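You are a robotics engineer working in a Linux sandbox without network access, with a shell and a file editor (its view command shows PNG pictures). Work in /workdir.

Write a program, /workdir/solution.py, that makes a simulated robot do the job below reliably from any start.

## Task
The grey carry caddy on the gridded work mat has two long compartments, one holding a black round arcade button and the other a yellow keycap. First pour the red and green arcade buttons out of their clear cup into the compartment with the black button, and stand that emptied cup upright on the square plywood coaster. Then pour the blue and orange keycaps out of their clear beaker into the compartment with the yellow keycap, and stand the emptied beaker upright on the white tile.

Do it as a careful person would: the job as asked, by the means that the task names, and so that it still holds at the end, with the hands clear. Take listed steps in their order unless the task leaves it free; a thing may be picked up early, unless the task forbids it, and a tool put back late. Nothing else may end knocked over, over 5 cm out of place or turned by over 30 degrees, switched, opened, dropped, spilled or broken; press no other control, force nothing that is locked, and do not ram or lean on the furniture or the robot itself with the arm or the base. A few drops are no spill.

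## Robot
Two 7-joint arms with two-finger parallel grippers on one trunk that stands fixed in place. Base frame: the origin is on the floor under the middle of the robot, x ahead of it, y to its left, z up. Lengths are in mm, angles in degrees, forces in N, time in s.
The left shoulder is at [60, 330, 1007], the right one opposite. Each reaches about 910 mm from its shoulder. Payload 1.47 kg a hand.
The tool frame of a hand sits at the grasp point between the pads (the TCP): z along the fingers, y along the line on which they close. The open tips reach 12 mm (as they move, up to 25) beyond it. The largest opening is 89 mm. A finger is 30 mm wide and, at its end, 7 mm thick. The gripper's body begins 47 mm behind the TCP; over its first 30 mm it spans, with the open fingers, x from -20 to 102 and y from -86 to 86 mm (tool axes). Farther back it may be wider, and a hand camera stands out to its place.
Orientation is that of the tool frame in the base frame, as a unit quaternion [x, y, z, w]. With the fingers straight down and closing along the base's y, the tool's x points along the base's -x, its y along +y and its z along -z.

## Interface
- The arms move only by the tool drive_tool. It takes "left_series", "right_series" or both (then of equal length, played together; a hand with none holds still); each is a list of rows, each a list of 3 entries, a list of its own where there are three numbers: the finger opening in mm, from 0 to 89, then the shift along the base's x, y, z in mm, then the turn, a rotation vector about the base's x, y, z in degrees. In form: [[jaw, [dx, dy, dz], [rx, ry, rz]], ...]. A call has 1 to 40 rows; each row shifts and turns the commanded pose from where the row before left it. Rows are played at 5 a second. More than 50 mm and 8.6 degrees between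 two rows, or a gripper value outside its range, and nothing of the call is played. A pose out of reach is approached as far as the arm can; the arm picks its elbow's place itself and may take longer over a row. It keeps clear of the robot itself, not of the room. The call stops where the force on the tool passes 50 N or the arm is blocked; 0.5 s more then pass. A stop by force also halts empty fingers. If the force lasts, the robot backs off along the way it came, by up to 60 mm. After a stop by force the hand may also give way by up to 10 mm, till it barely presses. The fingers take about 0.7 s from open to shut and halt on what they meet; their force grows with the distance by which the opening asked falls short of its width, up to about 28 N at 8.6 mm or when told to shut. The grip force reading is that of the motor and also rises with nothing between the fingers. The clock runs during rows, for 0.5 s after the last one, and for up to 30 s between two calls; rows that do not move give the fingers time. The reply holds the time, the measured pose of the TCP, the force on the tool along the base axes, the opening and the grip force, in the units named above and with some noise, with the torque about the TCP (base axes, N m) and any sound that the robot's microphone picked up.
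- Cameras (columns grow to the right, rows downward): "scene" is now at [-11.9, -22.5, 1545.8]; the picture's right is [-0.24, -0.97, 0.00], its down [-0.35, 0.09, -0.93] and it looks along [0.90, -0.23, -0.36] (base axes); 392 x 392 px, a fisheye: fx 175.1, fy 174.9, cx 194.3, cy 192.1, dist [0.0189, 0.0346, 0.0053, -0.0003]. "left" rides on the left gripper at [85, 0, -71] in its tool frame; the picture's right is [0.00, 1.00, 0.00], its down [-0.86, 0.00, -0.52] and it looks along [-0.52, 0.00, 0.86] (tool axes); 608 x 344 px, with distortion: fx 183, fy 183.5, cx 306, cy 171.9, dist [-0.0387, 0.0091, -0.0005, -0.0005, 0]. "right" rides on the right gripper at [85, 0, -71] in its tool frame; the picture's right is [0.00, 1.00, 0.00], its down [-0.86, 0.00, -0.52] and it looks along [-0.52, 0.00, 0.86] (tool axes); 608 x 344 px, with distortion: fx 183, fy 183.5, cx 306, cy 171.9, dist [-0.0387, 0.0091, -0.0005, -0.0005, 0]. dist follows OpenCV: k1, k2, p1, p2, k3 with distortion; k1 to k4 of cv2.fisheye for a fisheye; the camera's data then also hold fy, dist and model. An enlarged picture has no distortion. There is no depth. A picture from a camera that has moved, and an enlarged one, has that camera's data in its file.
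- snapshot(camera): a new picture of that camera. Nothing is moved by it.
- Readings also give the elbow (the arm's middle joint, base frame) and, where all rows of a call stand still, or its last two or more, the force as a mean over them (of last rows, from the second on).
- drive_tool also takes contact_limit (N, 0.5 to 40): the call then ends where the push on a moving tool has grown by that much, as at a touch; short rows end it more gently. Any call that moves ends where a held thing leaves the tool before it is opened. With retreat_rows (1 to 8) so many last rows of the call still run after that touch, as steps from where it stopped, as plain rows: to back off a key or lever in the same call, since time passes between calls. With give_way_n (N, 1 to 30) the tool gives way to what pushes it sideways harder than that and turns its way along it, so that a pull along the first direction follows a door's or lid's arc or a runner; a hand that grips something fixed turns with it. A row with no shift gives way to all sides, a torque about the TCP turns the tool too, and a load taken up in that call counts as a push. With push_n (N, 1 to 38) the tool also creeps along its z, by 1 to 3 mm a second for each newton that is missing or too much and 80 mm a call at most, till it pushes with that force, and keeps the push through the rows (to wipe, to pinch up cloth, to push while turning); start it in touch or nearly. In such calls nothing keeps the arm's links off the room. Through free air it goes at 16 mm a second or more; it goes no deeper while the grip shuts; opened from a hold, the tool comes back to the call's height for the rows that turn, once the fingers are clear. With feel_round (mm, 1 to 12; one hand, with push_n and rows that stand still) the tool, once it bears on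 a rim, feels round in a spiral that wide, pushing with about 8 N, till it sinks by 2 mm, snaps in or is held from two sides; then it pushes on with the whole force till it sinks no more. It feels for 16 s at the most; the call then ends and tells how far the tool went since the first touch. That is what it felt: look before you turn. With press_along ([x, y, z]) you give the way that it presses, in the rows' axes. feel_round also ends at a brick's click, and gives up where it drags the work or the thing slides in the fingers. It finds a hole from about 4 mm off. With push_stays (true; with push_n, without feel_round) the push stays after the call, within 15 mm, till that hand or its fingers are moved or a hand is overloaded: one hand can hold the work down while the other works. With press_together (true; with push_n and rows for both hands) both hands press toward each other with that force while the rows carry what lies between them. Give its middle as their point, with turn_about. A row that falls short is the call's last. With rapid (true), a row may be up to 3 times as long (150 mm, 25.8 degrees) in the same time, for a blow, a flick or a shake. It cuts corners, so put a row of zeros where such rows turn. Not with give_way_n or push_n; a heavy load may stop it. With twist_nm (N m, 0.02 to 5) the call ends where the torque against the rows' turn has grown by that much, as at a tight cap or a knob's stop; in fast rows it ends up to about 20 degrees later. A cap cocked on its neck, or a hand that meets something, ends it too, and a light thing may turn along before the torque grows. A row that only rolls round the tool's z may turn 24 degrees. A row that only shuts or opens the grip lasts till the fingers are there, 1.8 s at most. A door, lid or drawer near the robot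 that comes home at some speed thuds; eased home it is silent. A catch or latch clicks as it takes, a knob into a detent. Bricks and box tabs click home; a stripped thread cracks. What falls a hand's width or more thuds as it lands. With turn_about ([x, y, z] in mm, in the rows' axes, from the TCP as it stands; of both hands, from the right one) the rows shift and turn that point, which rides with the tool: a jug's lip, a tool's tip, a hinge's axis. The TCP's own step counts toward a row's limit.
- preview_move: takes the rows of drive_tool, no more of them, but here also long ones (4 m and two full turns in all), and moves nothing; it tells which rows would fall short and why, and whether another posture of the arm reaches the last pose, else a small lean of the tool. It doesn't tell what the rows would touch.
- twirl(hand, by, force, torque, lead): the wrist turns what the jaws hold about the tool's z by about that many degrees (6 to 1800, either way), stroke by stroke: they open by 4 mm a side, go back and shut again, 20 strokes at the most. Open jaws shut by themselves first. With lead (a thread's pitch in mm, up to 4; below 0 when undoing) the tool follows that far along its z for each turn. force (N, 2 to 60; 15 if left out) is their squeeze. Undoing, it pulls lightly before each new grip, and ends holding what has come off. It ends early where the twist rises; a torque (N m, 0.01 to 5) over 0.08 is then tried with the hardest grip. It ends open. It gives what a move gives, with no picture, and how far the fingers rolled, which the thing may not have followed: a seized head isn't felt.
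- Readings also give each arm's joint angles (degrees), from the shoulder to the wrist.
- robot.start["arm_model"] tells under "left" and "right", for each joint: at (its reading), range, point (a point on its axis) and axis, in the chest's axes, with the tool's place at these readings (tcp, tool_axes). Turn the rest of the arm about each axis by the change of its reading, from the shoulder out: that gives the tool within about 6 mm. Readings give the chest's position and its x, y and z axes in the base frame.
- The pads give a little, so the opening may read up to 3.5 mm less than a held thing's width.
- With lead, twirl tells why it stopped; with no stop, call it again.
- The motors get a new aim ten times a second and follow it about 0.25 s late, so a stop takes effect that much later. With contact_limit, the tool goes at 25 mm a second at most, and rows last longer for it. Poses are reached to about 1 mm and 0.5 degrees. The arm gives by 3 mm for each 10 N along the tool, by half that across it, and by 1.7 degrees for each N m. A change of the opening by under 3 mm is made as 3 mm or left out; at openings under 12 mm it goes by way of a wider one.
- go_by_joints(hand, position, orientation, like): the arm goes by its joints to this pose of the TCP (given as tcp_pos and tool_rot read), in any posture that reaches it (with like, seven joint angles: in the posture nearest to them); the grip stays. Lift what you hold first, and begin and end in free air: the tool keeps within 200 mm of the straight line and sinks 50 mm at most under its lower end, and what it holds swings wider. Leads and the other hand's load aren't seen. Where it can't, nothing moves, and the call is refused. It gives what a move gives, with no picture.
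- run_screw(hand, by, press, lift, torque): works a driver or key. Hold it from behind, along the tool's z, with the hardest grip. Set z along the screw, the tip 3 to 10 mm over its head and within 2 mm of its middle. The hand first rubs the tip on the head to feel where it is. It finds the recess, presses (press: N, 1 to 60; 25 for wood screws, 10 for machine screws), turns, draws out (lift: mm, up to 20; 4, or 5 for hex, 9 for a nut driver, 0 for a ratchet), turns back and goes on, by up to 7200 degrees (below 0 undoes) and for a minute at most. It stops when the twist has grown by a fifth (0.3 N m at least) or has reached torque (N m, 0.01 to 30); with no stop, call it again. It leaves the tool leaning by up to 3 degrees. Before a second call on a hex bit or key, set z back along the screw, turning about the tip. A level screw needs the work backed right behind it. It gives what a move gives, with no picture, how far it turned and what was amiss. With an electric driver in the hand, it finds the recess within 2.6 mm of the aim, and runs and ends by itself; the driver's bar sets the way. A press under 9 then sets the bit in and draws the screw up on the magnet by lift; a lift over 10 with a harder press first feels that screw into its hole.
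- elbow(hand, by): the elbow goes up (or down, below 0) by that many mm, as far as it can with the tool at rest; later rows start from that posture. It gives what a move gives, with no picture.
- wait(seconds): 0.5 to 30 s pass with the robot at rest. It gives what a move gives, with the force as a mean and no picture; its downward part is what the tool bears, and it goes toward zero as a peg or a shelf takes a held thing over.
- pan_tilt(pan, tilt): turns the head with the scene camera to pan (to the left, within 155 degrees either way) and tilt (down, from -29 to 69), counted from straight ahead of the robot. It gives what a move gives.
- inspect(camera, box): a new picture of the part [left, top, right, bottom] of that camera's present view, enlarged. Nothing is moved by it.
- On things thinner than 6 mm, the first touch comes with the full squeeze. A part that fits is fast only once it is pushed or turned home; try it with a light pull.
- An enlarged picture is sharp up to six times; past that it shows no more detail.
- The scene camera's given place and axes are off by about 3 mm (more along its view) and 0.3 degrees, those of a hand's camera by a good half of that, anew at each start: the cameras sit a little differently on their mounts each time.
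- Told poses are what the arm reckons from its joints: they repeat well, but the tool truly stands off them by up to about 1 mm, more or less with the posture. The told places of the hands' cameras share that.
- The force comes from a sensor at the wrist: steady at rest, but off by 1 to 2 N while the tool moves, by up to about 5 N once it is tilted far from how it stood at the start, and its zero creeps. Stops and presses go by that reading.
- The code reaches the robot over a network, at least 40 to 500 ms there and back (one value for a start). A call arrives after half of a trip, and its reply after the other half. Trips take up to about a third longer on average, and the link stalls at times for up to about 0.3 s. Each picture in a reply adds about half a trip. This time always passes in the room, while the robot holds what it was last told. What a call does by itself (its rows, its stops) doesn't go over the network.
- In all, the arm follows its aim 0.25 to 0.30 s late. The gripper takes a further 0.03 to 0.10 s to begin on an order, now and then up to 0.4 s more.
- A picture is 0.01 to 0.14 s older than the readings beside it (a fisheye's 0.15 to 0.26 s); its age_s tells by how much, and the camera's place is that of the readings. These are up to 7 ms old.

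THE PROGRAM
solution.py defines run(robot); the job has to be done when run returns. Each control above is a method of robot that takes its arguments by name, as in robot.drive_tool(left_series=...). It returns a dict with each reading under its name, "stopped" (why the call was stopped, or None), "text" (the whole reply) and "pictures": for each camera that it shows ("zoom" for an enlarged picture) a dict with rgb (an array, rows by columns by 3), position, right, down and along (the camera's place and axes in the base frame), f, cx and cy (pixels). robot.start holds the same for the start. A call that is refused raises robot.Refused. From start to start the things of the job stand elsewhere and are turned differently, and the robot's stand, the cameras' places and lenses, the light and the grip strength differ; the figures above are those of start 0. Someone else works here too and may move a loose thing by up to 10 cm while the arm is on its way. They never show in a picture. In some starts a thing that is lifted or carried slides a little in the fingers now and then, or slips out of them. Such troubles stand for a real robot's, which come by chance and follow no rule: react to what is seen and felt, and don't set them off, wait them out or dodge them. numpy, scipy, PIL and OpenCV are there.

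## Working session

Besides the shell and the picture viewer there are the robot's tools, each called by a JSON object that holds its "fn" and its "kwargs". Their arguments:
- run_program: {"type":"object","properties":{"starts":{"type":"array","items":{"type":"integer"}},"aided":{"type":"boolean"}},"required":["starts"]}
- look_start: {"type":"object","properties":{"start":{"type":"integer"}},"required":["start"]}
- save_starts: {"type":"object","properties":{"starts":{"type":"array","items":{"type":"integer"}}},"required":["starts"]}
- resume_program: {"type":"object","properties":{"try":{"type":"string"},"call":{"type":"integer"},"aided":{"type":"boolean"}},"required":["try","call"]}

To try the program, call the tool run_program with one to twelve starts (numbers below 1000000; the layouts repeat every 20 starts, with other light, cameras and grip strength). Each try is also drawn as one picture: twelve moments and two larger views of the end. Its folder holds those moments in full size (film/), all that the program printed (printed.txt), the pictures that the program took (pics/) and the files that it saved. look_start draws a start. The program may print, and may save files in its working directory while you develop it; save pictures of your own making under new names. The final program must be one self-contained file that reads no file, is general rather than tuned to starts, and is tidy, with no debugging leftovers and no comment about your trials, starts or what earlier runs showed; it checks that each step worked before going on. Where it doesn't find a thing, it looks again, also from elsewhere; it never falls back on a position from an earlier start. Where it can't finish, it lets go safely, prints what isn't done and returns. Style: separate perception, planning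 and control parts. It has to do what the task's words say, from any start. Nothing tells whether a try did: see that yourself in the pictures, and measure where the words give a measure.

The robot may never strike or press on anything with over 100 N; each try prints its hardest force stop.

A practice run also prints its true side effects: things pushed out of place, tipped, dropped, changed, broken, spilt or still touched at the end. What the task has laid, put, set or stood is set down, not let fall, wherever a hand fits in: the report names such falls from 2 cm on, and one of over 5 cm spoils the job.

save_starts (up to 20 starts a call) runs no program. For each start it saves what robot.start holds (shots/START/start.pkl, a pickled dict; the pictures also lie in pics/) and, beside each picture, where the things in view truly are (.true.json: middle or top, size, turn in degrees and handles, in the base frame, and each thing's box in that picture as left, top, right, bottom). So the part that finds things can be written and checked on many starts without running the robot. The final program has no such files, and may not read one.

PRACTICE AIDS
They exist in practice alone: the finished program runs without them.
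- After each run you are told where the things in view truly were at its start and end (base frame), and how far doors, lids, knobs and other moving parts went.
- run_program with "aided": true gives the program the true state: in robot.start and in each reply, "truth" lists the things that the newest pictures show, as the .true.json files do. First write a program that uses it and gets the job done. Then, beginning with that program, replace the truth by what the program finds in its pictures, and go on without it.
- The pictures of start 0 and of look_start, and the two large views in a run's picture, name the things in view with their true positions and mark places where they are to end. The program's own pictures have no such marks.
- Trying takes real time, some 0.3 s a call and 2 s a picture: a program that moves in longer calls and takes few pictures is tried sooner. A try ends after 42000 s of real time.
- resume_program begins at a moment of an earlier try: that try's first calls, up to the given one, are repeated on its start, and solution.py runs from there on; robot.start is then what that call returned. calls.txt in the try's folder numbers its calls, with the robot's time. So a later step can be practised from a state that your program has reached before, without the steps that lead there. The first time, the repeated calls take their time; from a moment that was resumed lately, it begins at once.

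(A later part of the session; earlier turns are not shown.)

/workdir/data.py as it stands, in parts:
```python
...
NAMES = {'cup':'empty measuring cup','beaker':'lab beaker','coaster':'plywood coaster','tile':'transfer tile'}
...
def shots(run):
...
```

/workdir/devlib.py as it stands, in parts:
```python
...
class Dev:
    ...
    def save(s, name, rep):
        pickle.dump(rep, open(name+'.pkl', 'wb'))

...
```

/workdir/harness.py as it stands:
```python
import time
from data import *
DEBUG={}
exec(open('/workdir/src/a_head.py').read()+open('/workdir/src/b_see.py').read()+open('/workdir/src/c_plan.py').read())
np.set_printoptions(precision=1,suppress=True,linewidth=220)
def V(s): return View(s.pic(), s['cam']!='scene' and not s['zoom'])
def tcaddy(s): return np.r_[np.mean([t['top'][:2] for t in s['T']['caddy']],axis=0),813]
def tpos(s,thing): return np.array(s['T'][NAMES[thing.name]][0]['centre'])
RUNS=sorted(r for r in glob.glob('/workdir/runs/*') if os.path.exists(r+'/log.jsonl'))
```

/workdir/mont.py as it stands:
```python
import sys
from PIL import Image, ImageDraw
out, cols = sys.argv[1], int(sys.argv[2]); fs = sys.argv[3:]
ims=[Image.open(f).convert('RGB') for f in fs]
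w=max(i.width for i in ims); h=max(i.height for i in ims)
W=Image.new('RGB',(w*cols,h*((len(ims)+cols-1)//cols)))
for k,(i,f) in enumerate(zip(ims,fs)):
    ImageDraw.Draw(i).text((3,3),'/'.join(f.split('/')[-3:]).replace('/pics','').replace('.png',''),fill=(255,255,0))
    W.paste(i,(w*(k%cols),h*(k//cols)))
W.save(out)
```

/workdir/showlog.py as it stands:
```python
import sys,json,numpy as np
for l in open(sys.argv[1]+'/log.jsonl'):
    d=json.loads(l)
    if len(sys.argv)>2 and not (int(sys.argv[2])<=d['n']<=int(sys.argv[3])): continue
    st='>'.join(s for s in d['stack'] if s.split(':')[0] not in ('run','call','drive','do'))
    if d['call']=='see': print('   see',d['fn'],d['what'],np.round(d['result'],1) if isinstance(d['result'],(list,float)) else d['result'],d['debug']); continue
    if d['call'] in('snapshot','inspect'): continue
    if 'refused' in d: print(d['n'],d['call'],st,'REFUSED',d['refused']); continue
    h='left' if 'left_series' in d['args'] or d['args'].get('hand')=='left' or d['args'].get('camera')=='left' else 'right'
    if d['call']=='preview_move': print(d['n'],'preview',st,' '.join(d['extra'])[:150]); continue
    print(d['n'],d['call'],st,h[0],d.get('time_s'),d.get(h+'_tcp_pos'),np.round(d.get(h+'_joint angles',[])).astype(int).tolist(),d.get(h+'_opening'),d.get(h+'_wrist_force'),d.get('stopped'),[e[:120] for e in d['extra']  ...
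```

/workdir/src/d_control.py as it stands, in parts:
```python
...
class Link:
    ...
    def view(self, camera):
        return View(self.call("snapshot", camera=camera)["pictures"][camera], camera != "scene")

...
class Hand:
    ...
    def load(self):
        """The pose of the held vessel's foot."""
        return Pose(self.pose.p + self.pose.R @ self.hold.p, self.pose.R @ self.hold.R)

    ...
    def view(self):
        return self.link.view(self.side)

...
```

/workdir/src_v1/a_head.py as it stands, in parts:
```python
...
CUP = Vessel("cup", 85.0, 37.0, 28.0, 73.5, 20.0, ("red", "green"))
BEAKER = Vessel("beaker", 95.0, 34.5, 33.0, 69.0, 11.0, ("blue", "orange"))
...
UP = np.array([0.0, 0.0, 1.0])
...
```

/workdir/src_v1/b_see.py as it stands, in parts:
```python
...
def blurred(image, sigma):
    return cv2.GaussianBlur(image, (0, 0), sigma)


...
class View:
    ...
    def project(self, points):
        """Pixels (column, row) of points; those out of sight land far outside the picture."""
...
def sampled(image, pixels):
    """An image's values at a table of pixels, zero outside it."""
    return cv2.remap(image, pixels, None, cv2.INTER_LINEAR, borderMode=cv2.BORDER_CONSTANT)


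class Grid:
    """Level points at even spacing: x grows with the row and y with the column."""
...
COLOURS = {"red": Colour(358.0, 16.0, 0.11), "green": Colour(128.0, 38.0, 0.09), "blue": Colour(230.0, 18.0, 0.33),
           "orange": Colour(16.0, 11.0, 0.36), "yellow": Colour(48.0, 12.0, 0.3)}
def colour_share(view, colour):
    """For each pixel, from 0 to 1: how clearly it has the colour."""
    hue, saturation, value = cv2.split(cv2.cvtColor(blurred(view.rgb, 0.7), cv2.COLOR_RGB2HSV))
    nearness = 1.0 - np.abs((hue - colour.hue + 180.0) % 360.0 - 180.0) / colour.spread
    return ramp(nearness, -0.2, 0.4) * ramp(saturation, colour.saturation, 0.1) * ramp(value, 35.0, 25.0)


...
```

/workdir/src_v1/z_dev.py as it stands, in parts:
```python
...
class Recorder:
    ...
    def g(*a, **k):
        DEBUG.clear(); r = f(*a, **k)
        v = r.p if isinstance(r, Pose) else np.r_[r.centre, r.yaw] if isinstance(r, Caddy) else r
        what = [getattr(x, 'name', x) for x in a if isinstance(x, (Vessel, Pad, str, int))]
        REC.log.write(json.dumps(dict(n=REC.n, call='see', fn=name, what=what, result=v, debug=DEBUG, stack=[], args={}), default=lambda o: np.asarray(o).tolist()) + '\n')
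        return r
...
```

{"fn": "run_program", "kwargs": {"starts": [40,44,45,48,50,52], "aided": true}}

```text
start 40: the program ran to its end; ended at 164 s after 121 calls; force stops 0; side effects: measuring cup tipped; beaker tipped; beaker was dropped, not set down; picture: runs/013_start40/film.png
truly, at the start (base frame, mm): empty measuring cup middle [766.0, -330.0, 856.0], turned -90.0 degrees; caddy top [811.0, -109.0, 817.0], turned 0.0 degrees; arcade button middle [766.0, -317.0, 827.0], turned -90.0 degrees; arcade button middle [766.0, -343.0, 827.0], turned -90.0 degrees; plywood coaster middle [645.0, -347.0, 815.0], turned -156.0 degrees; lab beaker middle [779.0, 210.0, 860.0], turned 0.0 degrees; caddy top [811.0, 8.0, 817.0], turned 0.0 degrees; transfer tile middle [727.0, 345.0, 816.0], turned 161.0 degrees
truly, at the end (base frame, mm): empty measuring cup middle [636.0, -216.0, 847.0], turned -127.0 degrees; caddy top [811.0, -109.0, 817.0], turned 0.0 degrees; plywood coaster middle [645.0, -347.0, 815.0], turned -156.0 degrees; lab beaker middle [831.0, 206.0, 850.0], turned -61.0 degrees; caddy top [811.0, 8.0, 817.0], turned 0.0 degrees; transfer tile middle [727.0, 345.0, 816.0], turned 161.0 degrees
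truly, parts that move: wide cabinet first drawer slides from 0 (shut) to 317 (open) mm: 0 at the start, 0 to 0 on the way, 0 at the end; middle cabinet first drawer slides from 0 (shut) to 383 (open) mm: 0 at the start, 0 to 0 on the way, 0 at the end; middle cabinet second drawer slides from 0 (shut) to 383 (open) mm: -0 at the start, -0 to -0 on the way, -0 at the end
FAULT drop cup [ 649. -304. 1014.] -> [636.0, -216.0, 847.0] [76.0, 74.0, 85.0]
FAULT drop beaker [ 756.  181. 1023.] -> [831.0, 206.0, 850.0] [75.0, 71.0, 95.0]

start 44: the program ran to its end; ended at 159 s after 115 calls; force stops 0; side effects: measuring cup tipped; beaker tipped; measuring cup was dropped, not set down; beaker was dropped, not set down; picture: runs/013_start44/film.png
truly, at the start (base frame, mm): empty measuring cup middle [655.0, -208.0, 856.0], turned -90.0 degrees; caddy top [700.0, 13.0, 817.0], turned 0.0 degrees; arcade button middle [655.0, -195.0, 827.0], turned -90.0 degrees; arcade button middle [655.0, -221.0, 827.0], turned -90.0 degrees; plywood coaster middle [625.0, -366.0, 815.0], turned -109.0 degrees; lab beaker middle [668.0, 332.0, 860.0], turned 0.0 degrees; caddy top [700.0, 130.0, 817.0], turned 0.0 degrees; transfer tile middle [639.0, 482.0, 816.0], turned 151.0 degrees
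truly, at the end (base frame, mm): empty measuring cup middle [566.0, -297.0, 847.0], turned -49.0 degrees; caddy top [700.0, 13.0, 817.0], turned 0.0 degrees; plywood coaster middle [625.0, -366.0, 815.0], turned -109.0 degrees; lab beaker middle [722.0, 258.0, 850.0], turned 60.0 degrees; caddy top [700.0, 130.0, 817.0], turned 0.0 degrees; transfer tile middle [639.0, 482.0, 816.0], turned 151.0 degrees
truly, parts that move: wide cabinet first drawer slides from 0 (shut) to 317 (open) mm: 0 at the start, 0 to 0 on the way, 0 at the end; middle cabinet first drawer slides from 0 (shut) to 383 (open) mm: 0 at the start, 0 to 0 on the way, 0 at the end; middle cabinet second drawer slides from 0 (shut) to 383 (open) mm: -0 at the start, -0 to -0 on the way, -0 at the end
FAULT drop cup [ 635. -227. 1016.] -> [566.0, -297.0, 847.0] [76.0, 74.0, 85.0]
FAULT drop beaker [ 640.  309. 1024.] -> [722.0, 258.0, 850.0] [75.0, 71.0, 95.0]

start 45: the program crashed; ended at 22 s after 10 calls; force stops 0; side effects: none; picture: runs/013_start45/film.png
truly, at the start (base frame, mm): empty measuring cup middle [575.0, -280.0, 856.0], turned -90.0 degrees; caddy top [620.0, -59.0, 817.0], turned 0.0 degrees; arcade button middle [575.0, -267.0, 827.0], turned -90.0 degrees; arcade button middle [575.0, -293.0, 827.0], turned -90.0 degrees; plywood coaster middle [450.0, -276.0, 815.0], turned -75.0 degrees; lab beaker middle [588.0, 260.0, 860.0], turned 0.0 degrees; caddy top [620.0, 58.0, 817.0], turned 0.0 degrees; transfer tile middle [518.0, 381.0, 816.0], turned -120.0 degrees
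truly, at the end (base frame, mm): empty measuring cup middle [575.0, -280.0, 856.0], turned -90.0 degrees; caddy top [620.0, -59.0, 817.0], turned 0.0 degrees; arcade button middle [575.0, -267.0, 827.0], turned -90.0 degrees; arcade button middle [575.0, -293.0, 827.0], turned -90.0 degrees; plywood coaster middle [450.0, -276.0, 815.0], turned -75.0 degrees; lab beaker middle [588.0, 260.0, 860.0], turned 0.0 degrees; caddy top [620.0, 58.0, 817.0], turned 0.0 degrees; transfer tile middle [518.0, 381.0, 816.0], turned -120.0 degrees
Traceback (most recent call last):
  File "solution.py", line 1251, in run
    try: _run(REC)
         ~~~~^^^^^
  File "solution.py", line 1260, in collect
    job.pick_up(hand, task); job.pour(hand, task)
    ~~~~~~~~~~~^^^^^^^^^^^^
  File "solution.py", line 1022, in pick_up
    if not any(self.approach(hand, task) for _ in range(ATTEMPTS)):
           ~~~^^^^^^^^^^^^^^^^^^^^^^^^^^^^^^^^^^^^^^^^^^^^^^^^^^^^
  File "solution.py", line 1022, in <genexpr>
    if not any(self.approach(hand, task) for _ in range(ATTEMPTS)):
               ~~~~~~~~~~~~~^^^^^^^^^^^^
  File "solution.py", line 1005, in approach
    path = hand.reachable(hand.planner(self.scene).to_grasp(vessel))
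  File "solution.py", line 862, in reachable
    raise Trouble(f"there is no free way for the {self.side} hand")
<run_path>.Trouble: there is no free way for the right hand

start 48: the program ran to its end; ended at 143 s after 101 calls; force stops 0; side effects: measuring cup tipped; beaker tipped; beaker was dropped, not set down; measuring cup was dropped, not set down; picture: runs/013_start48/film.png
truly, at the start (base frame, mm): empty measuring cup middle [655.0, -225.0, 856.0], turned -90.0 degrees; caddy top [700.0, -4.0, 817.0], turned 0.0 degrees; arcade button middle [655.0, -212.0, 827.0], turned -90.0 degrees; arcade button middle [655.0, -238.0, 827.0], turned -90.0 degrees; plywood coaster middle [550.0, -178.0, 815.0], turned -91.0 degrees; lab beaker middle [668.0, 315.0, 860.0], turned 0.0 degrees; caddy top [700.0, 113.0, 817.0], turned 0.0 degrees; transfer tile middle [550.0, 462.0, 816.0], turned -55.0 degrees
truly, at the end (base frame, mm): caddy top [700.0, -4.0, 817.0], turned 0.0 degrees; arcade button middle [648.0, 0.0, 827.0], turned -56.0 degrees; plywood coaster middle [550.0, -178.0, 815.0], turned -91.0 degrees; lab beaker middle [787.0, 356.0, 848.0], turned 56.0 degrees; caddy top [700.0, 113.0, 817.0], turned 0.0 degrees; keycap middle [705.0, 129.0, 822.0], turned -65.0 degrees; transfer tile middle [550.0, 462.0, 816.0], turned -55.0 degrees
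truly, parts that move: wide cabinet first drawer slides from 0 (shut) to 317 (open) mm: 0 at the start, 0 to 0 on the way, 0 at the end; middle cabinet first drawer slides from 0 (shut) to 383 (open) mm: 0 at the start, 0 to 0 on the way, 0 at the end; middle cabinet second drawer slides from 0 (shut) to 383 (open) mm: -0 at the start, -0 to -0 on the way, -0 at the end
FAULT drop cup [ 535. -195. 1017.] -> [396.0, -1422.0, 34.0] [76.0, 74.0, 85.0]
FAULT drop beaker [ 608.  286. 1029.] -> [787.0, 356.0, 848.0] [75.0, 71.0, 95.0]

start 50: the program ran to its end; ended at 187 s after 115 calls; force stops 0; side effects: measuring cup tipped; beaker was dropped, not set down; measuring cup was dropped, not set down; picture: runs/013_start50/film.png
truly, at the start (base frame, mm): empty measuring cup middle [655.0, -347.0, 856.0], turned -90.0 degrees; caddy top [700.0, -126.0, 817.0], turned 0.0 degrees; arcade button middle [655.0, -334.0, 827.0], turned -90.0 degrees; arcade button middle [655.0, -360.0, 827.0], turned -90.0 degrees; plywood coaster middle [521.0, -449.0, 815.0], turned 30.0 degrees; lab beaker middle [668.0, 193.0, 860.0], turned 0.0 degrees; caddy top [700.0, -9.0, 817.0], turned 0.0 degrees; transfer tile middle [569.0, 356.0, 816.0], turned 5.0 degrees
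truly, at the end (base frame, mm): empty measuring cup middle [605.0, -346.0, 847.0], turned -77.0 degrees; caddy top [700.0, -126.0, 817.0], turned 0.0 degrees; arcade button middle [640.0, -110.0, 827.0], turned -21.0 degrees; plywood coaster middle [521.0, -449.0, 815.0], turned 30.0 degrees; lab beaker middle [665.0, 132.0, 860.0], turned 14.0 degrees; caddy top [700.0, -9.0, 817.0], turned 0.0 degrees; transfer tile middle [569.0, 356.0, 816.0], turned 5.0 degrees
truly, parts that move: wide cabinet first drawer slides from 0 (shut) to 317 (open) mm: 0 at the start, 0 to 0 on the way, 0 at the end; middle cabinet first drawer slides from 0 (shut) to 383 (open) mm: 0 at the start, 0 to 0 on the way, 0 at the end
FAULT drop cup [ 537. -372. 1020.] -> [605.0, -346.0, 847.0] [76.0, 74.0, 85.0]
FAULT drop beaker [ 663.  137. 1033.] -> [665.0, 132.0, 860.0] [75.0, 71.0, 95.0]

start 52: the program crashed; ended at 116 s after 77 calls; force stops 0; side effects: measuring cup tipped; beaker was dropped, not set down; measuring cup was dropped, not set down; picture: runs/013_start52/film.png
truly, at the start (base frame, mm): empty measuring cup middle [655.0, -330.0, 856.0], turned -90.0 degrees; caddy top [700.0, -109.0, 817.0], turned 0.0 degrees; arcade button middle [655.0, -317.0, 827.0], turned -90.0 degrees; arcade button middle [655.0, -343.0, 827.0], turned -90.0 degrees; plywood coaster middle [693.0, -452.0, 815.0], turned -32.0 degrees; lab beaker middle [668.0, 210.0, 860.0], turned 0.0 degrees; caddy top [700.0, 8.0, 817.0], turned 0.0 degrees; transfer tile middle [684.0, 343.0, 816.0], turned -34.0 degrees
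truly, at the end (base frame, mm): empty measuring cup middle [593.0, -340.0, 847.0], turned -128.0 degrees; caddy top [700.0, -109.0, 817.0], turned 0.0 degrees; arcade button middle [617.0, -87.0, 827.0], turned -151.0 degrees; plywood coaster middle [693.0, -452.0, 815.0], turned -33.0 degrees; lab beaker middle [709.0, 26.0, 865.0], turned -6.0 degrees; caddy top [700.0, 8.0, 817.0], turned 0.0 degrees; transfer tile middle [684.0, 343.0, 816.0], turned -34.0 degrees; carry caddy middle [700.0, -50.0, 918.0], turned 0.0 degrees; keycap middle [800.0, 8.0, 822.0], turned -90.0 degrees; gridded work mat middle [785.0, 15.0, 811.0], turned -90.0 degrees; arcade button middle [800.0, -109.0, 827.0], turned -90.0 degrees
truly, parts that move: wide cabinet first drawer slides from 0 (shut) to 317 (open) mm: 0 at the start, 0 to 0 on the way, 0 at the end; middle cabinet first drawer slides from 0 (shut) to 383 (open) mm: 0 at the start, 0 to 0 on the way, 0 at the end
FAULT drop cup [ 645. -413. 1021.] -> [593.0, -340.0, 847.0] [76.0, 74.0, 85.0]
Traceback (most recent call last):
  File "solution.py", line 1251, in run
    try: _run(REC)
         ~~~~^^^^^
  File "solution.py", line 1260, in collect
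    job.pick_up(hand, task); job.pour(hand, task)
                             ~~~~~~~~^^^^^^^^^^^^
  File "solution.py", line 1064, in pour
    self.tip(hand, self.bring_over(hand, task, tilt), shakes)
                   ~~~~~~~~~~~~~~~^^^^^^^^^^^^^^^^^^
  File "solution.py", line 1046, in bring_over
    if self.carry(hand, path[:1]) and self.carry(hand, path[1:3]):
                                      ~~~~~~~~~~^^^^^^^^^^^^^^^^^
  File "solution.py", line 1034, in carry
    hand.follow(leg)
    ~~~~~~~~~~~^^^^^
  File "solution.py", line 850, in follow
    stopped = self.move(path, **options)
  File "solution.py", line 845, in move
    raise Trouble(f"the {name} is no longer between the fingers")
<run_path>.Trouble: the beaker is no longer between the fingers
```

```bash
cd /workdir && cat > sl.sh <<'EOF'
#!/bin/bash
python3 showlog.py $@ | grep -v "preview\|pan_tilt" | sed -E 's/(advance|collect):[0-9]+>//; s/>move:[0-9]+//; s/:[0-9]+//g; s/<genexpr>>//; s/\[-?[0-9]+(, -?[0-9]+){6}\]//; s/drive_tool //; s/; the commanded pose is now the measured one//; s/ None \[\]//' | cut -c1-200
EOF
chmod +x sl.sh; ./sl.sh runs/013_start45; ./sl.sh runs/013_start52 66 80; cd runs/013_start45/pics; python3 /workdir/mont.py /workdir/view/a.png 3 003_left.png 005_left.png 013_zoom.png 008_right.png 010_right.png
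```

```text
1 go_by_joints survey>go_by_joints l 6.8 [500.2, 200.1, 1202.4]  88.9 [-0.1, 0.0, -0.1]
3 survey>follow l 9.0 [500.2, 380.8, 1201.2]  88.9 [0.0, 0.1, -0.4]
5 go_by_joints survey>go_by_joints r 16.0 [499.6, -199.6, 1201.6]  88.9 [-0.1, -0.3, 0.0]
7 survey>follow r 18.2 [500.4, -381.1, 1202.8]  88.9 [0.1, 0.3, 0.0]
   see find_table [] 814.0 {}
   see find_caddy [] [6.18e+02 0.00e+00 8.14e+02 5.00e-01] {'score': 0.4199844002723694}
   see find_vessel ['cup'] [ 574. -281.  814.] {'score': [1.0, 0.61], 'z': 2.0}
   see find_pad ['coaster'] [ 445.5 -272.   819. ] {'score': [0.73, 0.46, 0.2, 0.43, 0.72]}
   see find_vessel ['beaker'] [ 574. -282.  814.] {'score': [0.5, 0.4], 'z': -4.0}
   see find_pad ['tile'] [518.5 378.  821. ] {'score': [0.69, 0.71, 0.69, 0.64, 0.49]}
   see piece_evidence [1, 'black'] 0.2 {}
   see piece_evidence [1, 'yellow'] 0.9 {}
   see piece_evidence [-1, 'black'] 1.0 {}
   see piece_evidence [-1, 'yellow'] 0.0 {}
   see find_black_side [] -1 {'score': -1.68}
66 pick_up>approach l 104.8 [664.3, 212.5, 886.6]  88.9 [0.3, -0.1, 0.1]
   see find_vessel ['beaker'] [669. 209. 812.] {'score': [1.0, 0.51], 'z': 4.0}
68 pick_up>grip>set_jaw l 106.6 [664.4, 212.7, 886.9]  68.9 [0.4, 0.1, 0.5]
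69 pick_up>follow l 108.3 [664.6, 212.6, 925.9]  68.4 [0.5, -0.3, -0.9]
   see find_hold ['beaker'] [73.5  0.  81.5] {'score': 0.58, 'change': [24.0, 0.0, 26.0, 0.0]}
72 pour>bring_over>carry>follow l 110.8 [664.5, 212.9, 1065.4]  68.4 [0.8, -0.2, -1.0]
   see find_hold ['beaker'] [74.4  0.  82.6] {'score': 0.58, 'change': [24.0, 0.0, 28.0, 1.0]}
   see find_caddy [] [ 6.94e+02 -5.20e+01  8.12e+02 -5.00e-01] {'score': 0.5430949926376343}
77 pour>bring_over>carry>follow l 115.7 [691.8, 19.3, 1065.2]  52.8 [0.6, -0.3, -0.1] stopped in row 8 (left hand): the held thing left the tool ['heard: thud']
```

View /workdir/view/a.png

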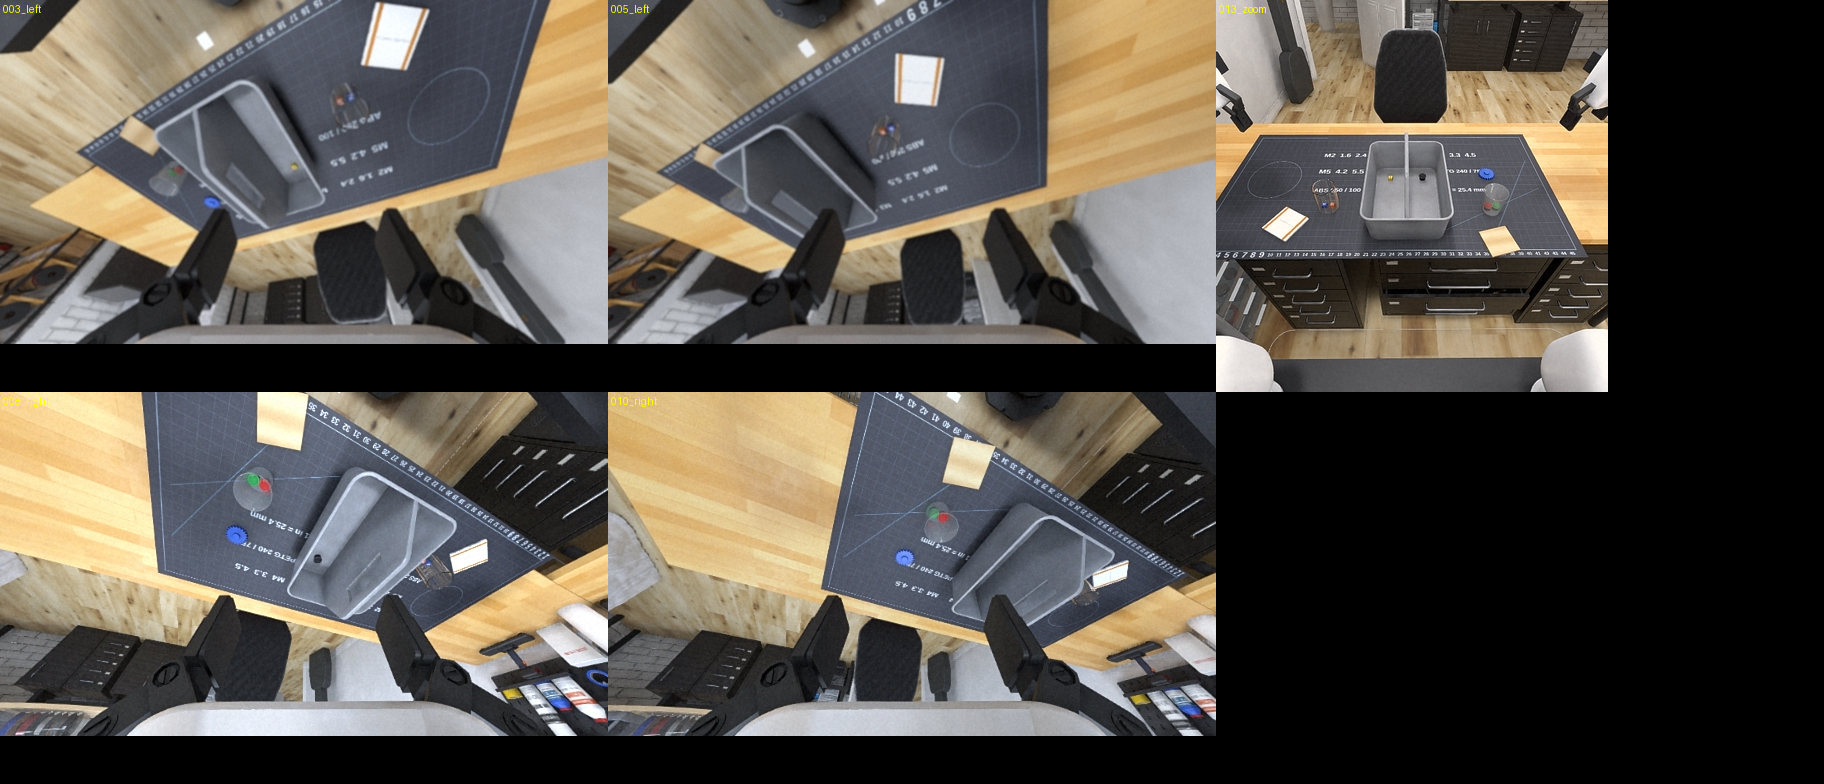

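```bash
cd /workdir && cat > /tmp/t11.py <<'EOF'
import sys; sys.path.insert(0,'/workdir')
from harness import *
import pickle
np.set_printoptions(precision=2)
def layout(r):
    s=int(r.split('start')[1])%20; T={}
    for c in('left','right','scene'):
        for t in json.load(open(f'/workdir/shots/{s}/pics/000_{c}.true.json'))['things']: T[t['name']]=t
    return T
def per_colour(view, vessel, grid):
    size = int(2 * (vessel.foot - 6.0) / grid.step) | 1
    disc = cv2.getStructuringElement(cv2.MORPH_ELLIPSE, (size, size))
    pixels = view.project(grid.points + vessel.piece_height * UP)
    evidence = []
    for colour in vessel.contents:
        share = sampled(colour_share(view, COLOURS[colour]) * view.free, pixels)
        spots = blurred(share, 4.0 / grid.step) - 1.5 * blurred(share, 22.0 / grid.step)
        evidence.append(cv2.dilate(np.clip(spots / 0.3, 0.0, 1.0), disc))
    return np.array(evidence)
out=[]
for r in RUNS:
    S=[s for s in shots(r) if 'survey' in s['stack']][:5]
    if len(S)<5: continue
    vs=[V(s) for s in S]; T=layout(r); g=Grid(813.,3.)
    for v in (CUP,BEAKER):
        t=np.array(T[NAMES[v.name]]['centre']); E=np.array([per_colour(w,v,g) for w in vs]); d=np.linalg.norm(g.points[...,:2]-t[:2],axis=-1)
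        res=[]
        for M in (E.mean((0,1)), np.sqrt(E.mean(0).prod(0)), np.sqrt(E.prod(1)).mean(0), np.sqrt(E.max(0).prod(0))):
            res+=[M[d<5].max(),(M*(d>70)).max()]
        out.append((r[14:],v.name,res,E[...,d<5].max(-1).T))
for v in('cup','beaker'):
    a=np.array([o[2] for o in out if o[1]==v]); print(v,len(a))
    for k,n in enumerate(('mean','geo of means','mean of geos','geo of max')):
        print('  ',n,'true',np.percentile(a[:,2*k],[0,5,50]),'false',np.percentile(a[:,2*k+1],[50,95,100]),'margin',np.sort(a[:,2*k]-a[:,2*k+1])[:3])
for o in sorted(out,key=lambda o:o[2][2])[:6]: print(o[0],o[1],*o[3])
EOF
python3 /tmp/t11.py
```

```text
cup 28
   mean true [0.6 0.6 0.8] false [0.28 0.44 0.49] margin [0.11 0.14 0.18]
   geo of means true [0.6 0.6 0.8] false [0. 0. 0.] margin [0.6 0.6 0.6]
   mean of geos true [0.6 0.6 0.8] false [0. 0. 0.] margin [0.6 0.6 0.6]
   geo of max true [1. 1. 1.] false [0. 0. 0.] margin [1. 1. 1.]
beaker 28
   mean true [0.41 0.44 0.68] false [0.29 0.36 0.39] margin [0.13 0.14 0.18]
   geo of means true [0.37 0.43 0.68] false [0. 0. 0.] margin [0.37 0.43 0.44]
   mean of geos true [0.31 0.37 0.6 ] false [0. 0. 0.] margin [0.31 0.36 0.39]
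   geo of max true [1. 1. 1.] false [0. 0. 0.] margin [1. 1. 1.]
012_start43 beaker [0.05 0.1  0.   0.   1.  ] [1. 1. 0. 0. 1.]
013_start44 beaker [1. 0. 0. 0. 1.] [1.   0.26 0.   0.   1.  ]
013_start48 beaker [0.   0.63 0.   0.   1.  ] [1. 1. 0. 0. 1.]
010_start28 beaker [0.94 0.   0.   0.   1.  ] [1. 1. 0. 0. 1.]
010_start24 beaker [1. 0. 0. 0. 1.] [1. 1. 0. 0. 1.]
010_start23 beaker [0.29 0.79 0.   0.   1.  ] [1. 1. 0. 0. 1.]
```

```bash
cd /workdir && python3 - <<'EOF'
from data import *
import os
from PIL import Image
ims=[]
for r in ('runs/013_start40','runs/013_start44','runs/013_start48','runs/013_start50','runs/013_start52'):
    S=[s for s in shots(r) if 'close_views' in s['stack']]
    for cam in('right','left'):
        row=[Image.open(s['path']+'.png').crop((204,10,404,200)) for s in S if s['cam']==cam]
        if row: ims.append(row); print(r,cam,len(row),[s['T'][NAMES['cup' if cam=='right' else 'beaker']] for s in S if s['cam']==cam][-1])
W=Image.new('RGB',(1600,190*((len(ims)+1)//2)))
for i,row in enumerate(ims):
    for j,im in enumerate(row): W.paste(im,(200*j+800*(i%2),190*(i//2)))
W.save('view/a.png')
EOF
```

```text
runs/013_start40 right 4 [{'name': 'empty measuring cup', 'centre': [636.0, -216.0, 847.0], 'size': [76.0, 74.0, 85.0], 'yaw': -127.0, 'tilt': 85, 'foot_top_z': [801.0, 893.0]}]
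runs/013_start40 left 3 [{'name': 'lab beaker', 'centre': [831.0, 206.0, 850.0], 'size': [75.0, 71.0, 95.0], 'yaw': -61.0, 'tilt': 89, 'foot_top_z': [800.0, 899.0]}]
runs/013_start44 right 4 [{'name': 'empty measuring cup', 'centre': [566.0, -297.0, 847.0], 'size': [76.0, 74.0, 85.0], 'yaw': -49.0, 'tilt': 85, 'foot_top_z': [792.0, 902.0]}]
runs/013_start44 left 3 [{'name': 'lab beaker', 'centre': [722.0, 258.0, 850.0], 'size': [75.0, 71.0, 95.0], 'yaw': 60.0, 'tilt': 89, 'foot_top_z': [803.0, 896.0]}]
runs/013_start48 left 3 [{'name': 'lab beaker', 'centre': [787.0, 356.0, 848.0], 'size': [75.0, 71.0, 95.0], 'yaw': 56.0, 'tilt': 89, 'foot_top_z': [802.0, 893.0]}]
runs/013_start50 right 4 [{'name': 'empty measuring cup', 'centre': [605.0, -346.0, 847.0], 'size': [76.0, 74.0, 85.0], 'yaw': -77.0, 'tilt': 85, 'foot_top_z': [792.0, 901.0]}]
runs/013_start50 left 3 [{'name': 'lab beaker', 'centre': [665.0, 132.0, 860.0], 'size': [75.0, 71.0, 95.0], 'yaw': 14.0, 'tilt': 0, 'foot_top_z': [813.0, 908.0]}]
runs/013_start52 right 4 [{'name': 'empty measuring cup', 'centre': [593.0, -340.0, 847.0], 'size': [76.0, 74.0, 85.0], 'yaw': -128.0, 'tilt': 85, 'foot_top_z': [791.0, 903.0]}]
```

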